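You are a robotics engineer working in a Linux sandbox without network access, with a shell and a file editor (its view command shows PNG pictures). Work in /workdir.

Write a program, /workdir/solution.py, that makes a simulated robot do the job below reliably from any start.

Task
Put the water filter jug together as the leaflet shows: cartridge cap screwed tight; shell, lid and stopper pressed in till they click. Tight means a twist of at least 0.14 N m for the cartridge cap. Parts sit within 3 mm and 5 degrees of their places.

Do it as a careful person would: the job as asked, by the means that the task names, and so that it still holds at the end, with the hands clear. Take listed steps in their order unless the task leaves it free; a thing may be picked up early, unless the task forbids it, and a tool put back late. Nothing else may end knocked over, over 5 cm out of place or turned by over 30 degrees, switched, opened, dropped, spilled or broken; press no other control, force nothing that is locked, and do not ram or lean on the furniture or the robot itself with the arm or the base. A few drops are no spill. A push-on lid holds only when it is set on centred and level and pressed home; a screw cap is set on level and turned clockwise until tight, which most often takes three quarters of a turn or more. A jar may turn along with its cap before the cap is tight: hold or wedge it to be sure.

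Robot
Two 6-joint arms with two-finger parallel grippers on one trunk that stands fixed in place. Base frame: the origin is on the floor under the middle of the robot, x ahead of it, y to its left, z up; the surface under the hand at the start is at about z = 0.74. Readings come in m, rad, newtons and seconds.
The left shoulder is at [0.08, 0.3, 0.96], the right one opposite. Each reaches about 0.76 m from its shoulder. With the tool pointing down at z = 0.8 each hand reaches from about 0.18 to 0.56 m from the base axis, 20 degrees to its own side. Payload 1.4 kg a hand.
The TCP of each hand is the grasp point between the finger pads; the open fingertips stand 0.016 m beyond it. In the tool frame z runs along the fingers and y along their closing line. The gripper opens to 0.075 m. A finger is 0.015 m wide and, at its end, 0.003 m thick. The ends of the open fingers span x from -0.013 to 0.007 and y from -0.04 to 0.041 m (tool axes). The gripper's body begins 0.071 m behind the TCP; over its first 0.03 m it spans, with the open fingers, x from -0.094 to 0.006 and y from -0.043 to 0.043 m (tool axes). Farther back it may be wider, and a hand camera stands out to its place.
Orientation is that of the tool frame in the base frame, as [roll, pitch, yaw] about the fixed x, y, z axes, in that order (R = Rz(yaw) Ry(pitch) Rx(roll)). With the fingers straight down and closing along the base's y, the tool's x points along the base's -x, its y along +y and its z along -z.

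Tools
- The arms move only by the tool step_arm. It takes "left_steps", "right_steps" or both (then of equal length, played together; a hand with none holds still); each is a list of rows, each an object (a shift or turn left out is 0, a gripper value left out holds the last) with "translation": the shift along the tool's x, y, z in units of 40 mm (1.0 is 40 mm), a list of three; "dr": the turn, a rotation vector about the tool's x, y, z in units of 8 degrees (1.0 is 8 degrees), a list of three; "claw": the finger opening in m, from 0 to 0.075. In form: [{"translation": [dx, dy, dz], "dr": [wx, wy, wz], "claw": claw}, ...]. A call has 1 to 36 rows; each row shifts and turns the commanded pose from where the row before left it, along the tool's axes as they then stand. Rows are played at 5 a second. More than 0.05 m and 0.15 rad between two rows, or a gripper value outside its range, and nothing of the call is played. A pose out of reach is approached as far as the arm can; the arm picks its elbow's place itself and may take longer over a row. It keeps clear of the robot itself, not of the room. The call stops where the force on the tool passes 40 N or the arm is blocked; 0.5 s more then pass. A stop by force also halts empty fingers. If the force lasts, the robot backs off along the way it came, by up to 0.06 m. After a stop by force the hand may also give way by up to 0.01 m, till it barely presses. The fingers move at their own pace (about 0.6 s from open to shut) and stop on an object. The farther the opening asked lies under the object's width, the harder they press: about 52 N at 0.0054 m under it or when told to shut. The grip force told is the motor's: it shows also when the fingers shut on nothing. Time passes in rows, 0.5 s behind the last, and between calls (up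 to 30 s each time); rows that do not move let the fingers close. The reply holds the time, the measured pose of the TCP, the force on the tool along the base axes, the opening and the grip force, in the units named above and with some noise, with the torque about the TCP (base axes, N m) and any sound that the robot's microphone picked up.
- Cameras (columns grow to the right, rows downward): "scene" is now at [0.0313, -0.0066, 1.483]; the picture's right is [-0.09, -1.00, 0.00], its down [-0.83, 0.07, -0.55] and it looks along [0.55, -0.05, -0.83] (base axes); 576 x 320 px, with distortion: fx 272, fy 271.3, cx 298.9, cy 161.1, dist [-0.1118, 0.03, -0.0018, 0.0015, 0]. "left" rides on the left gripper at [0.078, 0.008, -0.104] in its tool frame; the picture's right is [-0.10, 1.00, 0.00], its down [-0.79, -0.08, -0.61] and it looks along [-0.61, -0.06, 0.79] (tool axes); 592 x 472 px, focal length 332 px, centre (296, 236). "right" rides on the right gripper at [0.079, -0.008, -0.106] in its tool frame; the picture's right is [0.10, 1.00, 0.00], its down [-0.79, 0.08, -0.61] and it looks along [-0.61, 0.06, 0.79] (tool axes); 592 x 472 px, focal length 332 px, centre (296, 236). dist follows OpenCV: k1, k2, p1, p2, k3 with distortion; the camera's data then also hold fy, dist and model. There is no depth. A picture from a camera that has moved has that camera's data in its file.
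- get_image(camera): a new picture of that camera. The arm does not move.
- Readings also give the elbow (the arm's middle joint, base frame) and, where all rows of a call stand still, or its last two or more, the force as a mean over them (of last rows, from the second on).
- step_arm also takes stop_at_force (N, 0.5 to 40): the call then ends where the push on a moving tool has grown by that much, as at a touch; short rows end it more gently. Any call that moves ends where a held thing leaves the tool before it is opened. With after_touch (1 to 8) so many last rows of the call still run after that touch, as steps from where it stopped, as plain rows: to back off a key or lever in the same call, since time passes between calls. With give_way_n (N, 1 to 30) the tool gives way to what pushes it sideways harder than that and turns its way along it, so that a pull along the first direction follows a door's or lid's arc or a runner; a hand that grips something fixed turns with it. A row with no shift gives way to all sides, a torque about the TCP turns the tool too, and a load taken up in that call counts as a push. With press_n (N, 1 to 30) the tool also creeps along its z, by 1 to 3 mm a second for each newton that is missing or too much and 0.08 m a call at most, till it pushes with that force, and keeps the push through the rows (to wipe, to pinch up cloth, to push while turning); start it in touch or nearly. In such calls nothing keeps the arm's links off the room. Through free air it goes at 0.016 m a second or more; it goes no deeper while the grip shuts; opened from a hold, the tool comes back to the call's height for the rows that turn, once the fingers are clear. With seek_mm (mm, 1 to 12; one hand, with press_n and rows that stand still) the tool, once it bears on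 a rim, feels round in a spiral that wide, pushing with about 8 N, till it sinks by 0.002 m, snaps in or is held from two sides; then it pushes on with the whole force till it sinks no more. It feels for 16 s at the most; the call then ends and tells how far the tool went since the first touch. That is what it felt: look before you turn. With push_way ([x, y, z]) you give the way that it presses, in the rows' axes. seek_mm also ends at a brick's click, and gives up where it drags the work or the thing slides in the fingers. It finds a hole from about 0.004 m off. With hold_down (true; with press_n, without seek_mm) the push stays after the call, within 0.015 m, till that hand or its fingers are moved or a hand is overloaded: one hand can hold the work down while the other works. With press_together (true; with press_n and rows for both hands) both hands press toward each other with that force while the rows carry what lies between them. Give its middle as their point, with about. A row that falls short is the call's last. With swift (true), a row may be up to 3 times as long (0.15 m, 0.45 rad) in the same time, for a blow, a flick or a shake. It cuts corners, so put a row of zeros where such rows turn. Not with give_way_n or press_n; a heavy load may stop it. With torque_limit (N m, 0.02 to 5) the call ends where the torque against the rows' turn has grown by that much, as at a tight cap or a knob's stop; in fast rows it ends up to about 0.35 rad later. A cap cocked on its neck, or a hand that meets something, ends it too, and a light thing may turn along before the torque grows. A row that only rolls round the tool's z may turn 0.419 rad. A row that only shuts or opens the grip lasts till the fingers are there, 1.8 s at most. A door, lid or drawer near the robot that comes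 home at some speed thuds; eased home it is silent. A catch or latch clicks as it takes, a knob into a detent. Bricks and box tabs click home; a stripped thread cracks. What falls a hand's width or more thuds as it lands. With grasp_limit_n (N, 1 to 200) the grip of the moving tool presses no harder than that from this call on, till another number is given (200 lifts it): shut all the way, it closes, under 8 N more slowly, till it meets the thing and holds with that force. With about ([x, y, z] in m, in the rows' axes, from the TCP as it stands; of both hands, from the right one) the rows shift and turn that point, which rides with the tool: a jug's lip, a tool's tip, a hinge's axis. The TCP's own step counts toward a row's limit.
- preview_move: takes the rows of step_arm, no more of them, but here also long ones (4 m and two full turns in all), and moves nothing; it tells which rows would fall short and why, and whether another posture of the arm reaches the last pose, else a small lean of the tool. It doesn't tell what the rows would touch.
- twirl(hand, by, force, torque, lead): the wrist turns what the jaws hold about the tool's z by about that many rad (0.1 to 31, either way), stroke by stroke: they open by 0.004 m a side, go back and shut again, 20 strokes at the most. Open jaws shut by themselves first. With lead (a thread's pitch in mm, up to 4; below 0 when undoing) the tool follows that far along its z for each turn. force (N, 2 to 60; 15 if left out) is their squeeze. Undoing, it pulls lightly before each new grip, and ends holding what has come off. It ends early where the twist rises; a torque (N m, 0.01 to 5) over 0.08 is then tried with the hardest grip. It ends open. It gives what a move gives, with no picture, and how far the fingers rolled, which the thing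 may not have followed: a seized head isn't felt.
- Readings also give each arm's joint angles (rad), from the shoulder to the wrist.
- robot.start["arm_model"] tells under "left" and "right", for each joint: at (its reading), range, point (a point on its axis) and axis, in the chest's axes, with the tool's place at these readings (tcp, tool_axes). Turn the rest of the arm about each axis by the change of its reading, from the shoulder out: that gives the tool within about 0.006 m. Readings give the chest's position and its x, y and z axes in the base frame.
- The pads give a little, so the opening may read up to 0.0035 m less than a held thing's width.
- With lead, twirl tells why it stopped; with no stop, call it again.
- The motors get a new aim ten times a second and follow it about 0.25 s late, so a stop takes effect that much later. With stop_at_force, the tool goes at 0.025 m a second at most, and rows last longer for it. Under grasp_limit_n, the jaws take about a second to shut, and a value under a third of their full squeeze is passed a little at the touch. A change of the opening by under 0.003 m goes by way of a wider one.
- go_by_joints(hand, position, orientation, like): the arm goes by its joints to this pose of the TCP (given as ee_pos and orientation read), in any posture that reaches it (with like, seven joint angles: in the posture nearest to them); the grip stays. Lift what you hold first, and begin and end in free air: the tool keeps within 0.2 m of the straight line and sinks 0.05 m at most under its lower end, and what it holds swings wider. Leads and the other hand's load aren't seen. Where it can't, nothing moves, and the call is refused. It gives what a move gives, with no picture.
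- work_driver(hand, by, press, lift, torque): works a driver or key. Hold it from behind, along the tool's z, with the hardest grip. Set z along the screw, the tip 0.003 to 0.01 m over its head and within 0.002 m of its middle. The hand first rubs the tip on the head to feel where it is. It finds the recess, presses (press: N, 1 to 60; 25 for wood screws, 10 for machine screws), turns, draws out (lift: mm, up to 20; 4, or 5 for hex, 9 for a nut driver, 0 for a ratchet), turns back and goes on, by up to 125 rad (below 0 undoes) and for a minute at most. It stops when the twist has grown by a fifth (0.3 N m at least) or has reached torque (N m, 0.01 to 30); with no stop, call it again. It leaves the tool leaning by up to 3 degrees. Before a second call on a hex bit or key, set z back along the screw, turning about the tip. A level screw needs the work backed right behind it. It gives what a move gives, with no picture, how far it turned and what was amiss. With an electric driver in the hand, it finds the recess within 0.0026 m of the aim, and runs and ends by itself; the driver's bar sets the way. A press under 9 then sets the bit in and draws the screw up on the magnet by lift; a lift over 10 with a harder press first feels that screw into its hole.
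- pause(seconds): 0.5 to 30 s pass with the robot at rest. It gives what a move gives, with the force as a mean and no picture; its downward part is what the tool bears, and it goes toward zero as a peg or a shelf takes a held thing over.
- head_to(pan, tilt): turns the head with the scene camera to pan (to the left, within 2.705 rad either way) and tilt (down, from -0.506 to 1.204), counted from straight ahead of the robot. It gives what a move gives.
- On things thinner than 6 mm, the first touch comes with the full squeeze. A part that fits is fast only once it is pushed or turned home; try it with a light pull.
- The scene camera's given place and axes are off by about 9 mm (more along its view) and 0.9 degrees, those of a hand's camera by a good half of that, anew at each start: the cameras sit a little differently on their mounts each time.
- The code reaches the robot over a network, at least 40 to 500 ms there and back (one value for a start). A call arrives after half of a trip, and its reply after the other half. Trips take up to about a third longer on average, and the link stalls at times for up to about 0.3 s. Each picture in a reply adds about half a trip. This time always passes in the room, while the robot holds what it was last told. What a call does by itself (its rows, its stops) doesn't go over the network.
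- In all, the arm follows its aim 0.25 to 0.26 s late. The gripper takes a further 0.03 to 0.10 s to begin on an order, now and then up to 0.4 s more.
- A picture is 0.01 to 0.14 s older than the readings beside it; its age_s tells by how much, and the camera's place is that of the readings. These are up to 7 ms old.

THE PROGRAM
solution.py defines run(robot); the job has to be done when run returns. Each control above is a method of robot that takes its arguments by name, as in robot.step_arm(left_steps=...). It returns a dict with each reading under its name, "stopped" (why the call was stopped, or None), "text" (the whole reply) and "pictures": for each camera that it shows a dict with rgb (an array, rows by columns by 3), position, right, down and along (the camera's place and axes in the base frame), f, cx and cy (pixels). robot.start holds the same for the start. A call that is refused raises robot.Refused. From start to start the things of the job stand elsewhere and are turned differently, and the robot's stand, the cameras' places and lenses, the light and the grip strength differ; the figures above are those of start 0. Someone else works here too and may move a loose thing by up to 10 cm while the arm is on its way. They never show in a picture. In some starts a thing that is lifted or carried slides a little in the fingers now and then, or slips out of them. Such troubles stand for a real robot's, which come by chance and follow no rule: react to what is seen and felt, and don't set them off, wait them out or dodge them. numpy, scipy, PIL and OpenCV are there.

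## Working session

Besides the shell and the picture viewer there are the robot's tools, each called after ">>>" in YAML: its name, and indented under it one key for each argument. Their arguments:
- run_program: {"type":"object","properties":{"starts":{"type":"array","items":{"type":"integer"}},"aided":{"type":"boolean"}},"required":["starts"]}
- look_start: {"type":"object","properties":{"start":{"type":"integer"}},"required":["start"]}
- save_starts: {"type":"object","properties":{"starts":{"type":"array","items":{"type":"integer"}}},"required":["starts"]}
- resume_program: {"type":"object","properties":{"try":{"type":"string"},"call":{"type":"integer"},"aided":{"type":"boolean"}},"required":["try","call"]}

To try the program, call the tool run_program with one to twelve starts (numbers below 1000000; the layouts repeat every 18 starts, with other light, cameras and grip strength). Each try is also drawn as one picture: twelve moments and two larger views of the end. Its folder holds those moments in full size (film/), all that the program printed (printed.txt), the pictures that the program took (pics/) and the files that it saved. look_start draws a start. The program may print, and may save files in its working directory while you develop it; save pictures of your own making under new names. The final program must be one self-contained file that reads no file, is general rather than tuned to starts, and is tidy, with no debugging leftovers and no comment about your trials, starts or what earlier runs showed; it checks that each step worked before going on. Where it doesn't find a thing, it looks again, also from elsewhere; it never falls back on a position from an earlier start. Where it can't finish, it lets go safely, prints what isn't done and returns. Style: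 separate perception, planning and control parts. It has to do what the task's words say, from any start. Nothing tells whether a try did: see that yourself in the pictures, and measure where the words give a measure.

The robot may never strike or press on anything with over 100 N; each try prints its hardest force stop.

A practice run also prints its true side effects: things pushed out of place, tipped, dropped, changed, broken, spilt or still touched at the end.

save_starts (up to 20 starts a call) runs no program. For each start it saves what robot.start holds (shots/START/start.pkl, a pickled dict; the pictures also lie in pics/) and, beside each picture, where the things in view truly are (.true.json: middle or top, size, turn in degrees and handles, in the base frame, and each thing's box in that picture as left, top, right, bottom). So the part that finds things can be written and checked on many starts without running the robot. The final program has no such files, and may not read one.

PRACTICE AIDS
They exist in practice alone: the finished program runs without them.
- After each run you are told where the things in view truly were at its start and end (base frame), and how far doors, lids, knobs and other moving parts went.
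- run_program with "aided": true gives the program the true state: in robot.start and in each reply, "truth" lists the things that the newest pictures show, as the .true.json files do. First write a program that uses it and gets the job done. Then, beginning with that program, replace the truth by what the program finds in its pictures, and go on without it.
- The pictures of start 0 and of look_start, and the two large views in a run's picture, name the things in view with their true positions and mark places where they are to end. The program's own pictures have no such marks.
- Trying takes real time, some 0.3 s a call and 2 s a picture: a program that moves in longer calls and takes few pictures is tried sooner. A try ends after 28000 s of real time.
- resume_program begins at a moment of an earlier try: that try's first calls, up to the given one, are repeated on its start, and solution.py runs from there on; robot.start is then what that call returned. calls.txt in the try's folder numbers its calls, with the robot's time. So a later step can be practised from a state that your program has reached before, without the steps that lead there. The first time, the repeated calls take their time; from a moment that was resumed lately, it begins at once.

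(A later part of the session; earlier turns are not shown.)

```bash
cd /workdir; cat src/70_job.py
```

```text
# ======================================================================================
# Control: the job
# ======================================================================================

PANS = (0.05, 0.45, -0.35)
HARDEST_PUSH = 26  # N
TIGHT = 0.14  # N m
TURN_BIT = 20 * DEG
CENTRED = 1.5 * MM
ATTEMPTS = 6


def parking(hand):
    yaw = 70 * DEG * SIDES[hand]
    return Pose(tool_axes(yaw, 10 * DEG), arm_base(hand) + 0.3 * heading(yaw) + 0.05 * UP)


class Job:
    def __init__(self, robot):
        self.link = Link(robot)
        self.arms = {hand: Arm(self.link, hand) for hand in SIDES}
        self.scene = self.planner = None
        self.head_error = np.zeros(3)  # from where the head's camera is said to be to where it is
        self.done = []

    # ---------------------------------------------------------------- getting about

    def travel(self, arm, goal, opening=None):
        other = next(other for other in self.arms.values() if other is not arm)
        if goal.gap(parking(arm.hand))[0] > 0.01:
            self.park(other)
        centres, sizes, _ = self.planner.arm_balls(other.hand, joints_at(other.hand, other.pose)[None], other.opening)
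        route = self.planner.path(arm.hand, arm.aim, goal, max(arm.opening, opening or 0), arm.held, (centres[0], sizes))
        if route is None:
            raise Trouble("there is no clear way for the arm")
        arm.follow(route, opening)

    def park(self, arm):
        if arm.pose.gap(parking(arm.hand))[0] > 0.03:
            self.travel(arm, parking(arm.hand))

    def withdraw(self, arm):
        """Takes the strain off an arm, lets go of what it should not lift, and raises it."""
        if arm.held and not arm.has(arm.held.grip):
            lost = arm.held.moved(arm.pose)
            if norm(flat(lost.centre - self.scene.jug.foot)) > TANK.radius + lost.shape.radius / 2:
                self.scene.loose[lost.shape] = self.scene.lying(lost.shape, lost.centre, UP)
            self.let_go(arm)
        if arm.pose.gap(parking(arm.hand))[0] < 0.03:
            return
        arm.play([arm.pose])
        if not arm.held or arm.held.shape in self.scene.inserted:
            self.let_go(arm)
        for lift in (0.09, 0.06, 0.03):
            if slack_at(arm.hand, arm.aim.shifted(lift * UP)) > 0:
                return arm.line(arm.aim.shifted(lift * UP))

    # ---------------------------------------------------------------- looking

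    def prepare(self):
        for arm in self.arms.values():
            match = arm.calibrate()
            start, end = joints_at(arm.hand, arm.aim), joints_at(arm.hand, parking(arm.hand))
            arm.follow([start, np.r_[start[0], end[1:]], end])
            if match < 0.7:
                arm.calibrate()
        self.scene = self.find_board()
        self.planner = Planner(self.scene)
        self.survey()
        self.register()

    def overview(self, pan):
        for arm in self.arms.values():
            self.park(arm)
        self.link.call("head_to", pan=pan, tilt=1.02)
        picture = self.link.picture("scene")
        return Survey(View(picture, camera_of(picture).shifted(self.head_error), zoom=2))

    def find_board(self):
        for pan in PANS:
            survey = self.overview(pan)
            found, camera = survey.board(), survey.view.camera
            if found and abs(found[1] / BOARD_SIZE[1] - 1) < 0.08:
                self.head_error = (camera.p[2] - BOARD_Z) * (BOARD_SIZE[1] / found[1] - 1) * UP
                survey.view.camera = camera.shifted(self.head_error)
                return Scene(survey.board()[0], survey.view.camera.p)
        raise Trouble("the board is not to be seen")

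    def survey(self, wanted=None):
        """Sees from the head where the jug and the loose parts are by now; turns it if the jug or a wanted part is missing."""
        taken = self.scene.inserted + [arm.held.shape for arm in self.arms.values() if arm.held]
        taken += [part for part, body in self.scene.loose.items() if on_jug(body)]
        for pan in PANS:
            survey = self.overview(pan)
            match, jug = survey.jug(self.scene)
            if match > 0.3:
                self.scene.jug = jug
            survey.update(self.scene, [part for part in PARTS if part not in taken])
            if match > 0.3 and wanted in (None, *self.scene.loose):
                return

    def look_at(self, body, avoid, **wishes):
        hand, pose = self.planner.viewpoint(body, avoid=avoid, **wishes)
        avoid.append(pose)
        self.travel(self.arms[hand], pose, MAX_OPENING)
        return self.arms[hand].look()

    def register(self):
        """Shifts what the head has seen to where the hands find the jug."""
        tried, shifts = [], []
        for hand in 2 * list(SIDES):
            view, tool = self.look_at(self.scene.jug, tried, hands=[hand], distance=0.22)
            match, (jug, *_) = locate(view, self.scene.jug.pieces(), self.scene.bodies([JUG]), 0.045, 0.05)
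            if match > 0.35:
                shifts.append(flat(Fix(tool, jug).origin - self.scene.jug.foot))
            if len(shifts) == 2:
                break
        if not shifts:
            raise Trouble("the jug is not to be seen")
        self.scene.shift(np.mean(shifts, axis=0))
        self.head_error += np.mean(shifts, axis=0)

    def search(self, part):
        """Finds a patch that may be the part: from the head, or else with the hands all over the table."""
        self.survey(part)
        for x, y in ((0.13, 0), (0.13, 0.3), (0.13, -0.3), (-0.1, -0.3), (-0.12, 0), (-0.1, 0.3)):
            if part not in self.scene.loose:
                spot = self.scene.lying(part, self.scene.board.apply([x, y, 0]), UP)
                Survey(self.look_at(spot, [], distance=0.3)[0]).update(self.scene, [part])
        if part not in self.scene.loose:
            raise Trouble(f"the {part.name} is not to be seen")
        return self.scene.loose[part]

    def examine(self, part):
        """Finds a part, and makes sure with a close look what it is and how it lies."""
        if part in self.scene.loose and on_jug(self.scene.loose[part]):
            return
        self.scene.ruled_out.clear()
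        for _ in range(5):
            guess, tried = self.search(part), []
            for _ in range(2):
                match, body = recognise(self.look_at(guess, tried)[0], self.scene, guess)
                if match > SEEN:
                    break
            del self.scene.loose[part]
            if match > SEEN:
                self.scene.loose[body.shape] = self.scene.settled(body, guess)
            if part in self.scene.loose:
                return
            self.scene.ruled_out.append((part, guess.centre))
        raise Trouble(f"the {part.name} is not to be found")

    def examine_jug(self, part):
        """Finds out whether a part is in its place, or lies astray on the jug."""
        was_in, tried = part in self.scene.inserted, []
        if was_in:
            self.scene.inserted.remove(part)
        self.scene.loose[part] = self.scene.seated(part, part.mouth)
        for _ in range(2 + was_in):
            match, body = recognise_on_jug(self.look_at(self.scene.loose[part], tried, lean=15 * DEG)[0], self.scene, part)
            if match > SEEN:
                break
        del self.scene.loose[part]
        if match > SEEN and self.scene.in_place(body):
            self.scene.inserted.append(part)
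        elif match > SEEN:
            self.scene.loose[part] = body

    def check_held(self, arm, view, tool, others=()):
        """Sees how the part lies in the fingers by now."""
        part, expected = arm.held.shape, [arm.held.moved(tool)]
        if not arm.has(arm.held.grip):
            raise Trouble(f"the {part.name} is not in the hand")
        if len(outline(view, expected, others)[0]) > 0.5 * len(outline(view, expected)[0]):
            match, (body,) = locate(view, expected, others, 0.008)
            if match > 0.3:
                arm.held = body.moved(tool.inverse())

    def take_fix(self, arm, fix=None, sight=None):
        """Looks at the jug and what is in it, and at the part in the hand."""
        view, tool = sight or arm.look()
        guess = fix or Fix(tool, self.scene.seated(TANK))
        bodies = [guess.expected(tool, Body(part, part.seat * UP)) for part in self.scene.inserted]
        jug = guess.expected(tool, Jug(-TANK_OVER_JUG * UP, UP, self.scene.jug.handle))
        hosts = [body for body in bodies if body.shape in (TANK, LID)] or jug.pieces()
        others = [body for body in bodies if body not in hosts]
        if arm.held:
            self.check_held(arm, view, tool, bodies)
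            others.append(arm.held.moved(tool))
        for radius in (0.006, 0.025) if fix else (0.025,):
            match, (host, *_) = locate(view, hosts, others, radius, 2.5 * radius)
            found = Fix(tool, host if bodies else Body(TANK, host.at(TANK_OVER_JUG), host.axis))
            if match > 0.35 and (bodies or norm(found.origin - guess.origin) < radius + 0.015 * (not fix)):
                return found
            if fix and not bodies:  # the tank in the hand hides the jug
                return fix
        raise Trouble("the jug is not where it was")

    def check_seat(self, arm, part, leeway):
        """Makes sure that a part sits level, and no more than the leeway over its seat."""
        view, tool = arm.look()
        fix = self.take_fix(arm, sight=(view, tool))
        if part in (TANK, LID, BLOCK):  # the fix has found the first two; the screen's height will tell of the block
            return
        tank, *others = (fix.expected(tool, Body(other, other.seat * UP)) for other in self.scene.inserted if other is not part)
        match, height, tilt = seat_of(view, tank, part, [tank, *others])
        if match < 0.3 or abs(height - part.seat) > leeway or tilt > 6 * DEG:
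            raise Trouble(f"the {part.name} does not sit in its place")

    # ---------------------------------------------------------------- taking and leaving

    def take(self, arm, held, pose):
        part = held.shape
        body, others = held.moved(pose), self.scene.bodies([part])
        self.travel(arm, pose.shifted(0.045 * backing(pose.R)), opening_at(held, body))
        for standoff, radius in ((0.022, 0.03), (0.0, 0.008)):
            view, tool = arm.look()
            match, (body,) = locate(view, [body], others, radius)
            if match < SEEN:
                raise Trouble(f"the {part.name} is not where it was")
            goal = carrying(pose, held, body)
            arm.reach(goal.shifted(standoff * backing(goal.R)), 1.2 * MM + standoff / 10)
        arm.grip(0)
        if not arm.has(held.grip):
            raise Trouble(f"the fingers missed the {part.name}")
        arm.held = held
        del self.scene.loose[part]
        arm.line(arm.aim.shifted(0.04 * UP))
        self.check_held(arm, *arm.look(), others)

    def put_down(self, arm, place):
        (pose,) = least_awkward([self.planner.on_table(arm.hand, arm.held, place)])
        body = arm.held.moved(pose)
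        self.travel(arm, pose.shifted(0.04 * UP))
        self.check_held(arm, *arm.look())
        pose = carrying(pose, arm.held, body)
        arm.reach(pose.shifted(0.014 * UP), 2 * MM)
        arm.lower(pose.shifted(-0.014 * UP), arm.held.centre)
        self.scene.loose[place.shape] = place
        self.let_go(arm, body.grip.opening)
        arm.line(arm.aim.shifted(0.045 * backing(pose.R)))

    def let_go(self, arm, opening=None):
        arm.held = None
        arm.play([arm.aim.shifted(max(0.0, arm.pose.p[2] - arm.aim.p[2]) * UP)])
        arm.grip(opening or min(MAX_OPENING, arm.opening + 0.011))

    def fetch(self, part):
        """Gets a part into a hand, in a grasp with which it can be fitted. Gives that arm."""
        for _ in range(5):
            self.examine(part)
            hand, held, pose, stops = self.planner.picking(self.scene.loose[part])
            arm = self.arms[hand]
            self.take(arm, held, pose)
            stop = self.planner.next_stop(hand, arm.held, stops)
            if stop is None:
                return arm
            self.put_down(arm, stop)
        raise Trouble(f"the {part.name} can't be brought upright")

    # ---------------------------------------------------------------- fitting

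    def hover(self, arm, pose):
        """Brings the held part over the jug. The tank would hide the jug, so the arm comes in from the side, looking."""
        aside = 0.14 * arm.held.foot[1] / TANK.grips[0].wall / norm(flat(pose.p - arm_base(arm.hand)))
        self.travel(arm, pose.turned(rot_z(aside), arm_base(arm.hand)))
        fix, height = None, arm.held.shape.release + headroom(arm.held.shape)[2]
        for share in (0.5, 0) if arm.held.shape is TANK else (0,):
            fix = self.take_fix(arm, fix)
            arm.line(fix.pose_for(pose, arm.held, height).turned(rot_z(share * aside), arm_base(arm.hand)))
        return fix

    def enter(self, arm, near, fix):
        """Lets the held part down through or over the rim. If it bears on the rim, tries again a little aside."""
        part = arm.held.shape
        ahead = unit(flat(-near.R[:, 0]))
        for forward, sideways in 1.4 * MM * np.array([(0, 0), (0, 0), (-1, 0), (1, 0), (0, 1), (0, -1), (-2, 0), (2, 0)]):
            def goal(height):
                return fix.pose_for(near, arm.held, height).shifted(forward * ahead + sideways * np.cross(UP, ahead)), arm.held.foot

            arm.reach(goal(part.mouth + 0.009)[0], 1.5 * MM, arm.held.foot, 0.008)
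            fix = self.take_fix(arm, fix)
            arm.reach(goal(part.mouth + 0.007)[0], 1.5 * MM, arm.held.foot, 0.008)
            arm.lower(*goal(part.mouth + 0.003))
            arm.steady(*goal(part.mouth + 0.003))
            if arm.lower(*goal(part.mouth - 0.005)):
                arm.lower(*goal(part.release - MM), 6 * MM)
            if arm.miss(*goal(min((part.mouth + part.release) / 2, part.release + 0.006)))[2] > 0:
                return
        raise Trouble(f"the {part.name} does not go in")

    def insert(self, arm):
        part = arm.held.shape
        (near,) = least_awkward([self.planner.at_jug(arm.hand, arm.held)])
        self.link.heard.clear()
        self.enter(arm, near, self.hover(arm, near.shifted(headroom(part))))
        self.scene.inserted.append(part)
        if part in (LID, STOPPER):
            arm.bear_down(arm.held.top, HARDEST_PUSH)
        self.let_go(arm)
        arm.line(arm.aim.shifted(headroom(part)))
        self.check_seat(arm, part, 7 * MM if part is CAP else 4 * MM)

    def press(self, part):
        """Pushes on a part with the fingertips till it clicks."""
        hand, touching, near = self.planner.pressing(part, HARDEST_PUSH)
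        arm = self.arms[hand]
        self.travel(arm, near.shifted(0.06 * UP), part.press)
        fix = self.take_fix(arm)
        arm.reach(fix.pose_for(near, touching, part.seat + 0.012), 1.5 * MM, touching.top)
        fix = self.take_fix(arm, fix)
        arm.lower(fix.pose_for(near, touching, part.seat - 0.003), touching.top)
        arm.bear_down(touching.top, HARDEST_PUSH)
        arm.line(arm.aim.shifted(0.06 * UP))
        self.check_seat(arm, part, 3 * MM)

    def clasp(self, arm, held, near, fix=None):
        """Shuts the fingers on a part that is in the jug."""
        part = held.shape
        if fix is None:
            self.travel(arm, near.shifted(headroom(part)), held.grip.width + 0.012)
            fix = self.take_fix(arm)
            arm.reach(fix.pose_for(near, held, part.release + part.height - held.grip.height + 0.008), 1.5 * MM)
        arm.reach(fix.pose_for(near, held, (part.seat + part.release) / 2), 2 * MM)
        fix = self.take_fix(arm, fix)
        arm.settle(fix.pose_for(near, held, (part.seat + part.release) / 2))
        arm.grip(0)
        if not arm.has(held.grip):
            raise Trouble(f"the fingers missed the {part.name}")
        return fix

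    def stroke(self, arm, held, span, torques):
        """Turns the clasped cap bit by bit, and notes the torque after each bit. Pushing down keeps the tank and
        the jug from turning along. Gives the angle at which the cap came to a stop, or None."""
        start = arm.pose
        for _ in range(round(span / TURN_BIT)):
            strained = sum(torque > TIGHT for torque in torques[-3:])
            if strained == 3:
                break
            if arm.twist(held.centre, TURN_BIT, 16 + 5 * strained, 1.8 * TIGHT):
                return start.gap(arm.pose)[1]
            torques.append(arm.torque[2])
        return None

    def screw(self):
        """Turns the cap stroke by stroke till it stops and, gripped anew, goes no farther, or takes the jug along."""
        hand, held, first, span = self.planner.turning(CAP)
        arm, fix, torques, stop = self.arms[hand], None, [0.0], None
        for _ in range(6 + int(4 * np.pi / span)):
            fix = self.clasp(arm, held, first, fix)
            earlier, stop = stop, self.stroke(arm, held, span, torques)
            arm.line(arm.pose, 0.02)
            self.let_go(arm)
            if stop is not None:
                arm.aim = arm.pose
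            if min(torques[-3:]) > TIGHT or (None not in (earlier, stop) and stop < 8 * DEG):
                arm.line(arm.aim.shifted(headroom(CAP)))
                return self.check_seat(arm, CAP, 2 * MM)
        raise Trouble("the cartridge cap does not get tight")

    def measure_tank(self):
        """How far the tank sits off the jug's axis. Each hand looks from its side, and sees best across its sight."""
        weights, total, tried = 1e-3 * np.eye(3), np.zeros(3), []
        for hand in SIDES:
            for _ in range(2):
                view, _ = self.look_at(self.scene.jug, tried, hands=[hand], lean=30 * DEG, distance=0.21)
                found, stack = locate(view, [self.scene.seated(part) for part in (TANK, LID, STOPPER)], (), 0.035, 0.05)
                match, offset = tank_offset(view, stack, self.scene.jug.handle)
                if min(found, match) > 0.35:
                    sight = unit(flat(stack[0].foot - view.camera.p))
                    weight = np.eye(3) - 0.9 * np.outer(sight, sight)
                    weights, total = weights + weight, total + weight @ offset
                    break
        if not total.any():
            raise Trouble("the jug's wall is not to be seen")
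        return np.linalg.solve(weights, total)

    def centre_tank(self):
        """The tank has some play in the jug: slides it to the middle by the stopper's knob."""
        for _ in range(5):
            offset = self.measure_tank()
            if norm(offset) < CENTRED:
                return
            hand, held, near, span = self.planner.turning(STOPPER)
            arm = self.arms[hand]
            fix = self.clasp(arm, held, near.turned(rot_z(-span / 2), self.scene.jug.foot))
            at_ease, shift = arm.aim, -offset - flat(fix.place_of(arm.pose, held).top) @ np.outer(*2 * [arm.pose.R[:, 1]])
            arm.steady(arm.pose.shifted(shift), held.top, tries=10)
            arm.glide([at_ease.shifted(shift)])
            self.let_go(arm)
            arm.line(arm.aim.shifted(headroom(STOPPER)))
        raise Trouble("the tank does not stay in the middle of the jug")

    # ---------------------------------------------------------------- the whole job

    def fit(self, part):
        if part not in self.scene.inserted:
            self.insert(self.fetch(part))
        if part is CAP:
            self.screw()
        elif part.press is not None and not self.link.clicked():
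            self.press(part)
            if not self.link.clicked():
                raise Trouble(f"the {part.name} does not click")

    def free_hands(self):
        """Takes both hands away from the work, and sets down what they hold."""
        for arm in self.arms.values():
            self.withdraw(arm)
        for arm in self.arms.values():
            if arm.held:
                self.put_down(arm, self.planner.laying_aside(arm.hand, arm.held))
            self.park(arm)

    def recover(self):
        """Frees the hands after a step that failed, and finds out what has become of the jug and the next part."""
        self.free_hands()
        part = next((part for part in PARTS if part not in self.done), None)
        on_table = part in self.scene.loose and not on_jug(self.scene.loose[part])
        self.survey()
        if part and not on_table:
            self.examine_jug(part)

    def persevere(self, step, *arguments):
        for attempt in range(ATTEMPTS):
            try:
                if attempt and self.scene:
                    self.recover()
                return step(*arguments)
            except Trouble:
                if attempt == ATTEMPTS - 1:
                    raise

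    def run(self):
        try:
            self.prepare()
            for part in PARTS:
                self.persevere(self.fit, part)
                self.done.append(part)
            self.persevere(self.centre_tank)
        except Trouble as trouble:
            missing = ", ".join(f"the {part.name}" for part in PARTS if part not in self.done) or "centring the tank"
            print(f"Not done: {missing} ({trouble}).")
        for _ in range(3 if self.scene else 0):
            try:
                return self.free_hands()
            except Trouble as trouble:
                print(f"The hands are not clear yet ({trouble}).")


def run(robot):
    Job(robot).run()
```

```bash
cd /workdir; cat src/00_geometry.py src/10_parts.py
```

```text
import cv2
import numpy as np
from scipy.spatial.transform import Rotation


class Trouble(Exception):
    """A step did not work."""


# ======================================================================================
# Geometry
# ======================================================================================

UP = np.array([0.0, 0.0, 1.0])
DEG = np.pi / 180
MM = 0.001


def unit(v):
    v = np.asarray(v, float)
    return v / np.maximum(np.linalg.norm(v, axis=-1, keepdims=True), 1e-12)


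def norm(v):
    return float(np.linalg.norm(v))


def flat(v):
    """The horizontal part of a vector."""
    return np.array([v[0], v[1], 0.0])


def heading(angle):
    return np.array([np.cos(angle), np.sin(angle), 0.0])


def tilted(tilt, azimuth):
    return np.sin(tilt) * heading(azimuth) + np.cos(tilt) * UP


def directions(spacing):
    """Directions all over the sphere, about an angle apart."""
    return [tilted(tilt, azimuth) for tilt in np.linspace(0, np.pi, 1 + round(np.pi / spacing))
            for azimuth in np.linspace(0, 2 * np.pi, max(1, round(2 * np.pi * np.sin(tilt) / spacing)), endpoint=False)]


def bearing(v):
    return float(np.arctan2(v[1], v[0]))


def wrap(angle):
    return (angle + np.pi) % (2 * np.pi) - np.pi


def angle_between(a, b):
    return float(np.arccos(np.clip(unit(a) @ unit(b), -1, 1)))


def rot(vector):
    return cv2.Rodrigues(np.array(vector, float))[0]


def rotvec(matrix):
    return Rotation.from_matrix(matrix).as_rotvec()


def rot_x(a):
    return rot([a, 0, 0])


def rot_y(a):
    return rot([0, a, 0])


def rot_z(a):
    return rot([0, 0, a])


def swing(a, b):
    """The shortest rotation that takes direction a to direction b."""
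    axis = np.cross(a, b)
    if norm(axis) < 1e-9:
        axis = across(a)[0]
    return rot(unit(axis) * angle_between(a, b))


def across(axis, toward=(1.0, 0.13, 0.07)):
    """Two unit vectors square to an axis, the first as near to `toward` as can be."""
    first = unit(np.asarray(toward) - axis * (axis @ toward) + 1e-9)
    return first, np.cross(axis, first)


def box_distance(points, middle, size):
    beyond = np.abs(points - np.asarray(middle)) - np.asarray(size) / 2
    return np.linalg.norm(beyond.clip(0), axis=-1) + beyond.max(-1).clip(None, 0)


class Pose:
    """A rigid frame: rotation R and origin p."""

    def __init__(self, R=np.eye(3), p=(0, 0, 0)):
        self.R, self.p = np.array(R, float), np.array(p, float)

    def __matmul__(self, other):
        return Pose(self.R @ other.R, self.R @ other.p + self.p)

    def apply(self, points):
        return np.asarray(points) @ self.R.T + self.p

    def inverse(self):
        return Pose(self.R.T, -self.R.T @ self.p)

    def shifted(self, by):
        return Pose(self.R, self.p + by)

    def turned(self, R, about):
        return Pose(R @ self.R, about + R @ (self.p - about))

    def toward(self, other, share):
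        turn = rot(rotvec(other.R @ self.R.T) * share)
        return Pose(turn @ self.R, self.p + share * (other.p - self.p))

    def gap(self, other):
        """Distance and angle to another frame."""
        return norm(other.p - self.p), norm(rotvec(self.R.T @ other.R))


# ======================================================================================
# The parts
# ======================================================================================

class Shape:
    """A body of revolution. The profile lists (radius, height) in mm: out along the underside,
    up the outer wall and back in over the top. A third entry of 0 marks a corner that shows no line."""

    def __init__(self, name, colour, profile):
        self.name, self.colour = name, colour
        self.corners = np.array([c[:2] for c in profile], float) * MM
        self.sharp = np.array([c[0] > 0 and c[2:] != (0,) for c in profile])
        self.ends = np.roll(self.corners, -1, axis=0)
        self.normals = unit((self.ends - self.corners)[:, ::-1] * [1, -1])
        self.radius, self.height = self.corners.max(axis=0)


class Body:
    """A shape at a place: the middle of its underside and the direction of its axis. A held one also has a grip."""

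    def __init__(self, shape, foot, axis=UP, grip=None):
        self.shape, self.foot, self.axis, self.grip = shape, np.array(foot, float), unit(axis), grip

    def at(self, height):
        return self.foot + height * self.axis

    @property
    def centre(self):
        return self.at(self.shape.height / 2)

    @property
    def top(self):
        return self.at(self.shape.height)

    @property
    def tilt(self):
        return angle_between(self.axis, UP)

    def moved(self, pose):
        return Body(self.shape, pose.apply(self.foot), pose.R @ self.axis, self.grip)

    def shifted(self, by):
        return self.moved(Pose(p=by))

    def distance(self, points):
        """How far points are from the body; below zero inside it. Far points get a quick lower bound."""
        local = points - self.foot
        z = local @ self.axis
        r = np.sqrt(np.maximum(np.einsum("ij,ij->i", local, local) - z * z, 0))
        half = self.shape.height / 2
        distance = np.hypot((r - self.shape.radius).clip(0), (np.abs(z - half) - half).clip(0))
        near = distance < 0.025
        if near.any():
            side = self.shape.ends - self.shape.corners
            offset = np.c_[r[near], z[near]][:, None] - self.shape.corners
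            share = ((offset * side).sum(2) / (side ** 2).sum(1)).clip(0, 1)
            gaps = np.linalg.norm(offset - share[..., None] * side, axis=2)
            spans = (offset[..., 1] > 0) != (offset[..., 1] > side[:, 1])
            beyond = (offset[..., 1] * side[:, 0] - offset[..., 0] * side[:, 1]) * side[:, 1] > 0
            distance[near] = gaps.min(1) * (1 - 2 * ((spans & beyond).sum(1) % 2))
        return distance

    def extent(self):
        """The heights of the body's lowest and highest points."""
        r, z = self.shape.corners.T
        middle, spread = self.foot[2] + z * self.axis[2], r * np.sin(self.tilt)
        return (middle - spread).min(), (middle + spread).max()

    def rims(self):
        """Points all round each corner of the profile."""
        e1, e2 = across(self.axis)
        phi = np.linspace(0, 2 * np.pi, 24, endpoint=False)[:, None, None]
        r, z = self.shape.corners.T[:, :, None]
        return (self.foot + z * self.axis + r * (np.cos(phi) * e1 + np.sin(phi) * e2)).reshape(-1, 3)

    def crossings(self, eye, rays):
        """Where rays from the eye cross each face, twice at most: multiples of the rays, infinite where they don't."""
        start = eye - self.foot
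        z0, dz = start @ self.axis, (rays @ self.axis)[:, None]
        side0, side = start - z0 * self.axis, rays - dz * self.axis
        a, b, c = (side ** 2).sum(1)[:, None], (side @ side0)[:, None], side0 @ side0
        (r1, h1), (r2, h2) = self.shape.corners.T, self.shape.ends.T
        level = np.abs(h2 - h1) < 1e-6
        slope = (r2 - r1) / np.where(level, 1, h2 - h1)
        r0, dr = r1 + slope * (z0 - h1), slope * dz
        qa, qb, qc = a - dr * dr, b - r0 * dr, c - r0 * r0
        with np.errstate(all="ignore"):
            t = (-qb + np.sqrt(qb * qb - qa * qc) * [[[-1]], [[1]]]) / qa
            h = z0 + t * dz
            hits = np.where(~level & (t > 0) & ((h - h1) * (h - h2) <= 0), t, np.inf)
            t = (h1 - z0) / dz
            r = np.sqrt(a * t * t + 2 * b * t + c)
            hits[0] = np.where(level & (t > 0) & ((r - r1) * (r - r2) <= 0), t, hits[0])
        return hits

    def cast(self, eye, rays):
        """Where rays from the eye first meet the body: multiples of each ray, and the normals there."""
        hits = self.crossings(eye, rays).min(0)
        t, normal = hits.min(1), self.shape.normals[hits.argmin(1)]
        local = eye + np.where(np.isfinite(t), t, 0)[:, None] * rays - self.foot
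        return t, normal[:, :1] * unit(local - np.outer(local @ self.axis, self.axis)) + normal[:, 1:] * self.axis

    def lines(self, eye, spacing):
        """Points along the rims and the flanks seen from the eye, with tangents and outward directions."""
        shape = self.shape
        e1, e2 = across(self.axis, eye - self.foot)
        eye_r, eye_z = (eye - self.foot) @ e1, (eye - self.foot) @ self.axis
        rows = []
        for i, ((r, z), (r2, z2), (nr, nz)) in enumerate(zip(shape.corners, shape.ends, shape.normals)):
            if shape.sharp[i]:
                phi = np.linspace(-np.pi, np.pi, max(10, int(2 * np.pi * r / spacing)), endpoint=False)
                out = unit(shape.normals[i] + shape.normals[i - 1])
                rows.append(np.c_[phi, np.tile([r, z, *out, 0], (len(phi), 1))])
            count = int(np.hypot(r2 - r, z2 - z) / spacing + 0.3)
            cosine = (nr * r - nz * (eye_z - z)) / (nr * eye_r) if nr > 0.5 else 1
            if count and abs(cosine) < 1:
                s = (np.arange(count) + 0.5) / count
                for phi in (np.arccos(cosine), -np.arccos(cosine)):
                    rows.append(np.c_[np.full(count, phi), r + s * (r2 - r), z + s * (z2 - z),
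                                      np.tile([nr, nz, 1], (count, 1))])
        phi, r, z, nr, nz, flank = np.vstack(rows).T[:, :, None]
        radial = np.cos(phi) * e1 + np.sin(phi) * e2
        tangent = np.where(flank > 0, nr * self.axis - nz * radial, np.cos(phi) * e2 - np.sin(phi) * e1)
        return self.foot + r * radial + z * self.axis, tangent, nr * radial + nz * self.axis


def centred(shape, centre, axis):
    return Body(shape, centre - unit(axis) * shape.height / 2, axis)


def turned_over(body):
    return Body(body.shape, body.top, -body.axis)


def rod(name, colour, start, end, radius):
    length = norm(end - start) / MM
    return Body(Shape(name, colour, [(0, 0), (radius / MM, 0, 0), (radius / MM, length, 0), (0, length)]), start, end - start)


class Jug(Body):
    """The jug, with the direction in which its handle points. The spout is opposite."""

    HANDLE = MM * np.array([[(66, 31), (91, 41)], [(100.5, 52), (104.5, 132)], [(93, 146), (68, 147)]])

    def __init__(self, foot, axis, handle):
        super().__init__(JUG, foot, axis)
        self.handle = across(self.axis, handle)[0]

    def moved(self, pose):
        return Jug(pose.apply(self.foot), pose.R @ self.axis, pose.R @ self.handle)

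    def pieces(self):
        """The jug itself and the three bars of its handle."""
        ends = self.foot + self.HANDLE @ np.array([self.handle, self.axis])
        return [self] + [rod("handle", "blue", start, end, 7.7 * MM) for start, end in ends]

    def distance(self, points):
        local = (points - self.foot) @ np.c_[(*across(self.axis, self.handle), self.axis)]
        return np.min([super().distance(points), box_distance(local, (0.087, 0, 0.089), (0.05, 0.016, 0.132)),
                       box_distance(local, (-0.071, 0, 0.14), (0.014, 0.024, 0.06))], axis=0)

    def lines(self, eye, spacing):
        lines = super().lines(eye, spacing)
        local = lines[0] - self.foot
        round_there = (local @ self.handle > -0.048) | (local @ self.axis < 0.05)
        return [column[round_there] for column in lines]


class Grip:
    """A way to pinch a part, in mm and degrees.

    width: the thickness between the pads.
    height: the height on the part to which the fingertips reach.
    leans: the angles that the fingers may make with the part's axis. Without them, the middle of the pads
        is at that height, and the fingers may come from any side.
    wall: the radius of the wall, if only that is pinched."""

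    def __init__(self, width, height, leans=None, wall=0):
        self.width, self.height, self.wall = width * MM, height * MM, wall * MM
        self.any_side = leans is None
        self.leans = np.array(leans or range(-180, 180, 15)) * DEG
        self.opening = min(MAX_OPENING, self.width + 0.03)


class Part(Shape):
    """A shape that is to be fitted, with what it takes to handle it, in mm and degrees.

    seat, mouth, release: heights over the fitted tank's underside of the part's own underside when it
        is home, of the rim that it has to pass, and of its underside when the fingers let go.
    grips: first the one with which it is fitted, then one with which it can be turned over.
    lean: the most that the fingers may lean from the axis inside the tank.
    rests, rights: the tilts at which it can lie on a table, and some from which it rights itself.
    press: the finger opening with which it is pressed till it clicks."""

    def __init__(self, name, colour, profile, seat, mouth, release, grips, lean, rests, rights, press=None):
        super().__init__(name, colour, profile)
        self.seat, self.mouth, self.release = seat * MM, mouth * MM, release * MM
        self.grips, self.lean = grips, lean * DEG
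        self.rests, self.rights = np.array(rests) * DEG, np.array(rights) * DEG
        self.press = None if press is None else press * MM


MAX_OPENING = 0.075
FROM_ABOVE = (-50, -45, -40, -30, -15, 0, 10, 15, 20, 25, 30, 35, 40, 45, 50, 55)
OVER_A_DISC = (*FROM_ABOVE, 60, 70)
OVER_AN_END = (-70, -60, *OVER_A_DISC)
FROM_BELOW = (125, 135, 145, 160, 180, 200, 215, 225, 235)

JUG = Shape("jug", "glass", [(0, 0), (60.6, 0), (64.8, 170), (62.1, 170), (57.6, 4, 0), (0, 4)])
TANK = Part("tank", "white",
            [(26.3, 2.2, 0), (50, 0, 0), (55.1, 4.2), (58.3, 50), (67, 50), (67, 53), (57.5, 53), (58, 72), (55.3, 72),
             (52.6, 4.5, 0), (26.3, 3)],
            seat=0, mouth=50, release=0, grips=(Grip(3, 58.5, FROM_ABOVE, wall=56.5), Grip(29.5, 14, FROM_BELOW, wall=41)),
            lean=45, rests=(0, 75, 180), rights=(30,))
SHELL = Part("cartridge shell", "blue",
             [(0, 0), (24.2, 0.6), (25.4, 3, 0), (25.3, 37.8), (31, 37.8), (31, 41.8), (25.3, 41.8), (25.4, 75), (22.6, 75),
              (22.6, 3, 0), (0, 3)],
             seat=-34.3, mouth=3, release=-24, grips=(Grip(50.6, 57, OVER_AN_END), Grip(62, 39.8)),
             lean=38, rests=(0, 81, 180), rights=(12,), press=44)
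BLOCK = Part("carbon block", "black",
             [(0, 0), (21, 0.8), (21.1, 2, 0), (21.1, 60, 0), (21, 61.1), (0, 62)],
             seat=-30.3, mouth=41, release=-1, grips=(Grip(42, 44, OVER_AN_END), Grip(42, 31)),
             lean=45, rests=(0, 90), rights=(12,))
SCREEN = Part("screen", "white",
              [(0, 0), (20.8, 0, 0), (21.3, 0.4), (21.3, 2.5), (5.8, 2.5), (5.8, 17.9, 0), (5.4, 18.9), (0, 19)],
              seat=32, mouth=41, release=32.5, grips=(Grip(11.4, 7, OVER_A_DISC), Grip(42.6, 1.2)),
              lean=45, rests=(0, 134), rights=(25, 55))
CAP = Part("cartridge cap", "white",
           [(0, 23, 0), (26.7, 23, 0), (26.7, 0), (30.05, 0), (30.15, 23.7, 0), (29.5, 25), (0, 26.7)],
           seat=30.5, mouth=41, release=35, grips=(Grip(59, 10.5, OVER_AN_END), Grip(59, 13)),
           lean=36, rests=(0, 90, 180), rights=(30,))
LID = Part("lid", "blue",
           [(18.4, 10.9), (52.2, 7.9, 0), (52.2, 0), (54.4, 0), (54.4, 8.9), (60, 8.9), (60, 11.8), (42, 13.4, 0), (22.4, 14.5),
            (22.4, 28), (18.4, 28)],
           seat=64.7, mouth=72, release=65, grips=(Grip(43.8, 17, OVER_A_DISC), Grip(2.5, 6, FROM_BELOW, wall=53.3)),
           lean=45, rests=(0, 180), rights=(25, 72), press=36)
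STOPPER = Part("stopper", "white",
               [(0, 0), (16.5, 0), (16.5, 9.8), (22, 9.8), (21.8, 12.3), (8.8, 12.7), (8.8, 27, 0), (8.3, 28.6), (0, 28.6)],
               seat=83.4, mouth=92.7, release=84, grips=(Grip(17.6, 15.5, OVER_A_DISC), Grip(44, 11)),
               lean=45, rests=(0, 61, 129), rights=(20, 42), press=0)
PARTS = (TANK, SHELL, BLOCK, SCREEN, CAP, LID, STOPPER)  # in the leaflet's order
TANK_OVER_JUG = 0.120

TABLE_Z = 0.74
BOARD_SIZE = np.array([0.22, 0.66, 0.016])
BOARD_Z = TABLE_Z + BOARD_SIZE[2]
```

```bash
cd /workdir; cat src/40_kinematics.py src/50_planning.py
```

```text
# ======================================================================================
# Planning: the arm's kinematics
# ======================================================================================

SIDES = {"left": 1, "right": -1}
POINTING_DOWN = np.diag([-1.0, 1.0, -1.0])
UPPER_ARM, FOREARM, FOREARM_BEND = 0.264, np.hypot(0.245, 0.06), np.arctan2(0.06, 0.245)
WRIST_LINK, WRIST_IN_TOOL = 0.074, np.array([-0.044, 0, -0.1663])
# Joints: base turn, shoulder, elbow, wrist pitch, wrist sway, wrist roll.
JOINT_LOW = np.array([-1.9, -1.2, FOREARM_BEND + 0.25, -1.536, -1.536, -2.059])
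JOINT_HIGH = np.array([1.9, 2.059, 2.9, 1.536, 1.536, 2.059])
JOINT_STIFFNESS = np.array([80.0, 80, 80, 10, 10, 10])


def arm_base(hand):
    return np.array([0.06, 0.3 * SIDES[hand], 0.96])


def tool_axes(yaw, lean):
    """The fingers point down, leaning toward the direction yaw; the camera is on the other side."""
    return rot_z(yaw) @ rot_y(-lean) @ POINTING_DOWN


def solve_joints(hand, R, p):
    """Joint angles for tool poses (n, 3, 3), (n, 3), and how far each posture is from the nearest limit."""
    wrist = p + R @ WRIST_IN_TOOL - arm_base(hand)
    base = np.arctan2(wrist[:, 1], wrist[:, 0])
    M = Rotation.from_rotvec(-base[:, None] * UP).as_matrix() @ R @ POINTING_DOWN
    pitch = np.arctan2(M[:, 0, 2], M[:, 2, 2])
    out = np.hypot(wrist[:, 0], wrist[:, 1]) - 0.02 + WRIST_LINK * np.sin(pitch)
    up = wrist[:, 2] + WRIST_LINK * np.cos(pitch)
    bend = np.arccos(np.clip((out ** 2 + up ** 2 - UPPER_ARM ** 2 - FOREARM ** 2) / (2 * UPPER_ARM * FOREARM), -1, 1))
    shoulder = np.arctan2(out, up) - np.arctan2(FOREARM * np.sin(bend), UPPER_ARM + FOREARM * np.cos(bend))
    elbow = bend + FOREARM_BEND
    joints = np.c_[base, shoulder, elbow, np.pi + pitch - shoulder - elbow,
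                   -np.arcsin(M[:, 1, 2].clip(-1, 1)), np.arctan2(M[:, 1, 0], M[:, 1, 1])]
    return joints, np.minimum(joints - JOINT_LOW, JOINT_HIGH - joints).min(1)


def joints_at(hand, pose):
    return solve_joints(hand, pose.R[None], pose.p[None])[0][0]


def slack_at(hand, pose):
    return float(solve_joints(hand, pose.R[None], pose.p[None])[1][0])


def place_links(hand, joints):
    """For postures (n, 6): the tool's axes and place, and the places of the elbow and the forearm's end."""
    base, shoulder, elbow, wrist, sway, roll = joints.T
    outward = np.c_[np.cos(base), np.sin(base), 0 * base]

    def link(length, angle):
        return length * (np.sin(angle)[:, None] * outward + np.cos(angle)[:, None] * UP)

    at_elbow = arm_base(hand) + 0.02 * outward + link(UPPER_ARM, shoulder)
    at_forearm = at_elbow + link(FOREARM, shoulder + elbow - FOREARM_BEND)
    pitch = shoulder + elbow + wrist
    turn = Rotation.from_euler("ZYX", np.c_[base, pitch - np.pi, sway]) * Rotation.from_rotvec(roll[:, None] * UP)
    R = turn.as_matrix() @ POINTING_DOWN
    return R, at_forearm + link(WRIST_LINK, pitch) - R @ WRIST_IN_TOOL, at_elbow, at_forearm


def poses_at(hand, joints):
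    return [Pose(R, p) for R, p in zip(*place_links(hand, np.atleast_2d(joints))[:2])]


def pushing_aim(hand, pose, force, point):
    """What to command so that the soft joints, held at a pose, push with a force at a point, without torque."""
    joints = joints_at(hand, pose)
    local = pose.inverse().apply(point)
    here, *nudged = (p.apply(local) for p in poses_at(hand, joints + 1e-5 * np.eye(7, 6, -1)))
    torques = (np.array(nudged) - here) @ force / 1e-5
    return poses_at(hand, joints + torques / JOINT_STIFFNESS)[0]


# ======================================================================================
# Planning: grasps, regrasps and paths
# ======================================================================================

PINCH = MM * np.array([-2.0, 0, 8])  # the point between the pads that a part's axis passes through
TIP_CORNERS = MM * np.array([(5.0, 0, 16.5), (-9, 0, 14)])
HEADINGS = np.arange(0, 360, 10) * DEG
REGRASP_COST = 3.0
BLIND_ROOM = 0.025  # the clearance wanted where no picture guides the hand
CRAMPED = 20.0  # the cost of a pose that leaves no room for corrections
CAMERA_IN_TOOL = np.array([0.079, 0, -0.106])


def hand_balls(opening):
    """Balls that cover a hand, in tool axes: x, y, z, radius, and the room wanted around each."""
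    half = opening / 2 / MM
    balls = [(x, side * (half + y), z, radius, room) for side in (1, -1) for x, y, z, radius, room in (
        (3, 1.5, 14.5, 2, 4), (-7, 1.5, 12, 2, 4), (2, 3, 0, 3.5, 6), (-16, 3, 0, 3.5, 6), (0, 5, -15, 5.5, 10),
        (-27, 5, -15, 5.5, 10), (-3, 9, -33, 9, 15), (-38, 9, -33, 9, 15), (-7, 13, -57, 13, 20), (-35, 13, -57, 13, 20),
        (-62, 13, -59, 13, 20))]
    balls += [(x, y, -82, 16, 20) for x in (-80, -44, -9) for y in (-32, 0, 32)]
    balls += [(-44, 0, -120, 34, 20), (-44, 0, -166, 48, 20), (25, 0, -102, 10, 20), (55, 0, -106, 10, 20), (84, 0, -112, 25, 20)]
    return MM * np.array(balls, float)


def load_balls(held):
    """Balls that cover a part in the hand."""
    radius = min(held.shape.height / 2, 0.02)
    e1, e2 = across(held.axis)
    return np.array([(*(held.at(h) + (held.shape.radius - radius) * (np.cos(a) * e1 + np.sin(a) * e2)), 1.15 * radius, 0.02)
                     for h in (radius, held.shape.height - radius) for a in np.arange(8) * np.pi / 4])


def grasp(part, grip, lean, side=1):
    """The part as it lies in the tool frame when the fingers hold it, leaning from its axis."""
    axis = -np.array([np.sin(lean), 0, np.cos(lean)])
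    height = grip.height + (0 if grip.any_side else max((PINCH - TIP_CORNERS) @ axis, key=lambda depth: depth * np.cos(lean)))
    return Body(part, PINCH - height * axis + [0, side * grip.wall, 0], axis, grip)


def grasps_of(part):
    return [(hand, grasp(part, grip, lean, side)) for hand in SIDES for grip in part.grips
            for side in ((1, -1) if grip.wall else (1,)) for lean in grip.leans]


def touch(part, lean):
    """The part as it lies in the tool frame when the fingertips rest on its top."""
    axis = -np.array([np.sin(lean), 0, np.cos(lean)])
    return Body(part, TIP_CORNERS[0] - part.height * axis, axis)


def lean_of(held):
    return float(np.arctan2(-held.axis[0], -held.axis[2]))


def carrying(pose, held, body):
    """The tool pose nearest to a given one at which a held part coincides with a body."""
    R = swing(pose.R @ held.axis, body.axis) @ pose.R
    return Pose(R, body.foot - R @ held.foot)


def all_round(held, body):
    """The tool poses, all round a body's axis, at which a held part coincides with it."""
    R = Rotation.from_rotvec(HEADINGS[:, None] * body.axis).as_matrix() @ swing(held.axis, body.axis)
    return R, body.foot - R @ held.foot


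def backing(R):
    """The way along which a hand comes to a part on the table and leaves it."""
    return unit(UP - R[..., 2])


def headroom(part):
    """The way from where a part is let go in the jug up to where it is clear of everything there."""
    return (max(TANK.height * (part is not TANK), part.mouth) + 0.022 - part.release) * UP


def least_awkward(options):
    cost, *choice = min(options, key=lambda option: option[0], default=[np.inf])
    if not np.isfinite(cost):
        raise Trouble("neither hand can get there")
    return choice


def opening_at(held, body):
    """How wide the fingers open to take a body: less where it lies in the jug."""
    return min(MAX_OPENING, held.grip.width + 0.012) if on_jug(body) else held.grip.opening


class Planner:
    def __init__(self, scene):
        self.scene = scene

    def room(self, hand, joints, opening, held=None, ignore=(), beside=None, blind=False):
        """For each posture: the least clearance of the arm, as a share of the clearance wanted."""
        centres, radius, wanted = self.arm_balls(hand, joints, opening, held)
        distance = self.scene.distance(centres.reshape(-1, 3), ignore).reshape(centres.shape[:2])
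        if beside is not None:
            for centre, size in zip(*beside):
                distance = np.minimum(distance, np.linalg.norm(centres - centre, axis=2) - size)
        return ((distance - radius) / (BLIND_ROOM if blind else wanted)).min(1)

    @staticmethod
    def arm_balls(hand, joints, opening, held=None):
        R, p, elbow, forearm = place_links(hand, joints)
        balls = hand_balls(opening) if held is None else np.vstack([hand_balls(opening), load_balls(held)])
        shares = np.linspace(0, 1, 5)[:, None]
        centres = np.concatenate([p[:, None] + balls[:, :3] @ R.transpose(0, 2, 1),
                                  elbow[:, None] + shares * (forearm - elbow)[:, None]], axis=1)
        return centres, np.r_[balls[:, 3], np.full(5, 0.05)], np.r_[balls[:, 4], np.full(5, 0.02)]

    def cost(self, hand, R, p, opening, shifts, ignore, blind=False):
        """How awkward tool poses are: infinite if they can't be taken, or not with their shifts."""
        joints, slack = solve_joints(hand, R, p)
        cost = np.full(len(p), np.inf)
        good = np.flatnonzero(slack > 0.03)
        if not len(good):
            return cost
        R, p, slack = R[good], p[good], slack[good]
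        room = self.room(hand, joints[good], opening, ignore=ignore, blind=blind)
        sideways = unit(np.cross(UP, p - arm_base(hand)))
        for shift in shifts:
            shifted, more = solve_joints(hand, R, p + np.broadcast_to(shift, (len(cost), 3))[good])
            slack = np.minimum(slack, more)
            room = np.minimum(room, self.room(hand, shifted, opening, ignore=ignore))
        possible = (slack > 0) & (room > 0)
        for nod in (4 * DEG, -4 * DEG):
            slack = np.minimum(slack, solve_joints(hand, Rotation.from_rotvec(nod * sideways).as_matrix() @ R, p)[1])
        strain = 2 * np.exp(-slack / 0.12) + 6 * np.exp(-2.2 * room.clip(0)) + 0.12 * (joints[good, 4:] ** 2).sum(1)
        cost[good] = np.where(possible, strain + CRAMPED * ((slack < 0.01) | (room < 0.15)), np.inf)
        return cost

    @staticmethod
    def cheapest(cost, R, p):
        best = int(np.argmin(cost))
        return float(cost[best]), Pose(R[best], p[best])

    def on_table(self, hand, held, body):
        """The best pose in which to take a body from the table, or leave it there, with a grasp."""
        alike = [body, turned_over(body)] if body.shape is BLOCK else [body]
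        R, p = (np.concatenate(column) for column in zip(*(all_round(held, other) for other in alike)))
        cost = self.cost(hand, R, p, opening_at(held, body), [0.045 * backing(R), 0.04 * UP], [body.shape])
        return self.cheapest(cost + 1.5 * R[:, 2, 1] ** 2, R, p)

    def round_jug(self, hand, held, opening):
        """The cost of each pose, all round, in which a hand holds a part at its place in the jug, and those poses."""
        part, lean = held.shape, lean_of(held)
        R, p = all_round(held, self.scene.seated(part, part.release))
        excess = 1.5 * (abs(lean - 10 * DEG) / (part.lean - 10 * DEG)) ** 3 + CRAMPED * (abs(lean) > part.lean + 5 * DEG)
        return self.cost(hand, R, p, opening, [headroom(part)], [part, JUG]) + excess, R, p

    def at_jug(self, hand, held):
        """The best pose in which to let a part go at its place in the jug."""
        if held.grip is not held.shape.grips[0]:
            return np.inf, None
        return self.cheapest(*self.round_jug(hand, held, held.grip.width))

    def turning(self, part):
        """How best to turn a fitted part clockwise: the hand, the grasp, the first pose and the angle of a stroke."""
        options = []
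        for hand in SIDES:
            for held in (grasp(part, part.grips[0], lean) for lean in np.arange(0, 41, 5) * DEG):
                cost, R, p = self.round_jug(hand, held, held.grip.width + 0.012)
                for steps in (2, 4, 6, 8):
                    worst = np.max([np.roll(cost, k) for k in range(steps + 2)], axis=0)
                    total, pose = self.cheapest(worst + 12 / steps, R, p)
                    options.append((total, hand, held, pose, steps * HEADINGS[1]))
        return least_awkward(options)

    def pressing(self, part, force):
        """How best to push on a fitted part: the hand, the part as it then lies under the fingers, and the pose."""
        options, body = [], self.scene.seated(part)
        for hand in SIDES:
            for lean in np.arange(10, 46, 5) * DEG:
                R, p = all_round(touch(part, lean), body)
                cost, pose = self.cheapest(self.cost(hand, R, p, part.press, [0.06 * UP], [part, JUG]), R, p)
                if np.isfinite(cost):
                    slack = slack_at(hand, pushing_aim(hand, pose, -force * UP, body.top))
                    options.append((cost + 3 * np.exp(-slack / 0.15) + 2 * lean, hand, touch(part, lean), pose))
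        return least_awkward(options)

    def laying_aside(self, hand, held):
        """Where to set a held part down: upright if that can be done, or else in any way."""
        for tilt in (*held.shape.rests, *np.arange(20, 180, 20) * DEG):
            options = [(self.on_table(hand, held, place)[0], place) for place in self.resting_places(held.shape, tilt)]
            if any(np.isfinite(cost) for cost, _ in options):
                break
        return least_awkward(options)[0]

    def resting_places(self, part, tilt):
        """Free places on the board and the table where a part could be set down at a tilt."""
        bodies = []
        for spot in self.scene.free_spots(part, 0.05 if tilt == 0 else 0.08):
            for azimuth in np.arange(0, 360, 30) * DEG if 0 < tilt < 3 else [0]:
                bodies.append(self.scene.lying(part, spot, tilted(tilt, azimuth)))
        return bodies

    def picking(self, body):
        """How best to take a part from the table: the hand, the grasp and the pose. If it can't go straight into
        the jug with ease, also places where it may be set down for a new grasp, each with the cost of going on."""
        part, grasps = body.shape, grasps_of(body.shape)
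        outlay, poses = zip(*(self.on_table(hand, held, body) for hand, held in grasps))
        onward = np.array([self.at_jug(hand, held)[0] for hand, held in grasps])
        places, leaving, taking, upright, from_there = [], [], [], [], []
        for effort, tilt in enumerate(sorted([*part.rests, *part.rights]), 1):
            if (outlay + onward).min() < min(effort * (REGRASP_COST + 2), CRAMPED):
                break
            for place in self.resting_places(part, tilt):
                costs = np.array([self.on_table(hand, held, place)[0] for hand, held in grasps])
                places.append(place)
                leaving.append(costs)
                if tilt == 0:
                    upright.append((place.centre, costs))
                elif tilt in part.rights:
                    costs = min(upright, key=lambda spot: norm(spot[0] - place.centre))[1] + 1 + 3 * tilt
                taking.append(costs)
            for _ in range(4 if places else 0):
                from_there = REGRASP_COST + (taking + onward).min(1)
                onward = np.minimum(onward, (leaving + from_there[:, None]).min(0))
        (hand, held), pose = least_awkward(list(zip(outlay + onward, grasps, poses)))
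        return hand, held, pose, list(zip(from_there, places))

    def next_stop(self, hand, held, stops):
        """Where a held part is best set down for a new grasp; None if it is to go straight into the jug."""
        return least_awkward([(self.at_jug(hand, held)[0], None)]
                             + [(self.on_table(hand, held, place)[0] + cost, place) for cost, place in stops])[0]

    def viewpoint(self, body, hands=SIDES, avoid=(), lean=0.0, distance=0.19):
        """A hand and a pose from which its camera sees a body well, from another side than the poses to avoid."""
        options, target = [], body.centre
        for hand in hands:
            yaws, leans, farther = (a.ravel() for a in np.meshgrid(
                bearing(target - arm_base(hand)) + np.arange(-90, 91, 15) * DEG, np.arange(-10, 41, 10) * DEG, (0, 0.04, 0.09)))
            R = np.array([tool_axes(a, b) for a, b in zip(yaws, leans)])
            camera = target - R @ unit([-0.45, 0, 0.9]) * (distance + body.shape.height / 2 + farther)[:, None]
            p = camera - R @ CAMERA_IN_TOOL
            cost = 2 * self.cost(hand, R, p, MAX_OPENING, [], [], blind=True) + 5 * (leans - lean) ** 2 + 12 * farther
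            line = target + np.linspace(0.1, 0.9, 9)[:, None, None] * (camera - target)
            gap = self.scene.distance(line.reshape(-1, 3), [body.shape], ground=False).reshape(9, -1).min(0)
            cost += 2 * np.exp(-gap.clip(-0.01) / 0.012)
            for pose in avoid:
                cost += 4 * np.exp(-np.linalg.norm(camera - pose.apply(CAMERA_IN_TOOL), axis=1) / 0.06)
            least, pose = self.cheapest(cost, R, p)
            options.append((least, hand, pose))
        return least_awkward(options)

    def path(self, hand, start, goal, opening, held, beside):
        """Postures through which an arm gets from one pose to another, clear of everything; None if there are none."""
        ends = np.array([joints_at(hand, start), joints_at(hand, goal)])
        ignore = [held.shape] if held else []
        room_at_ends = self.room(hand, ends, opening, held, ignore, beside, blind=True)

        def shortfall(route):
            joints = np.vstack([np.linspace(a, b, 2 + int(np.abs(b - a).max() / 0.035)) for a, b in zip(route, route[1:])])
            away = np.abs(joints[:, None] - ends).max(2)
            wanted = np.minimum(1.2, (room_at_ends - 0.15 + 2.5 * away).min(1))
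            room = self.room(hand, joints, opening, held, ignore, beside, blind=True)
            return (wanted - room).max()

        def raised(pose, z, pull):
            outward = flat(pose.p - arm_base(hand))
            p = pose.p - unit(outward) * min(pull, max(0.0, norm(outward) - 0.25)) + max(0.0, z - pose.p[2]) * UP
            trials = [Pose(rot(np.cross(unit(outward), UP) * nod) @ pose.R, p) for nod in np.arange(0, 70, 5) * DEG]
            return next((joints_at(hand, t) for t in trials if slack_at(hand, t) > 0.08), joints_at(hand, pose))

        levels = [(z, pull) for z in (0.86, 0.93, 1.0, 1.06, 1.12) for pull in (0, 0.1, 0.3)]
        firsts = [ends[0]] + [raised(start, *level) for level in levels]
        lasts = [ends[1]] + [raised(goal, *level) for level in levels]
        routes = [np.array([ends[0], a, b, ends[1]]) for a in np.unique(firsts, axis=0) for b in np.unique(lasts, axis=0)]
        routes.sort(key=lambda route: np.linalg.norm(np.diff(route, axis=0), axis=1).sum())
        best, least = None, 0.6
        for route in routes:
            lack = shortfall(route)
            if lack <= 0:
                return route
            if lack < least:
                best, least = route, lack
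        return best
```

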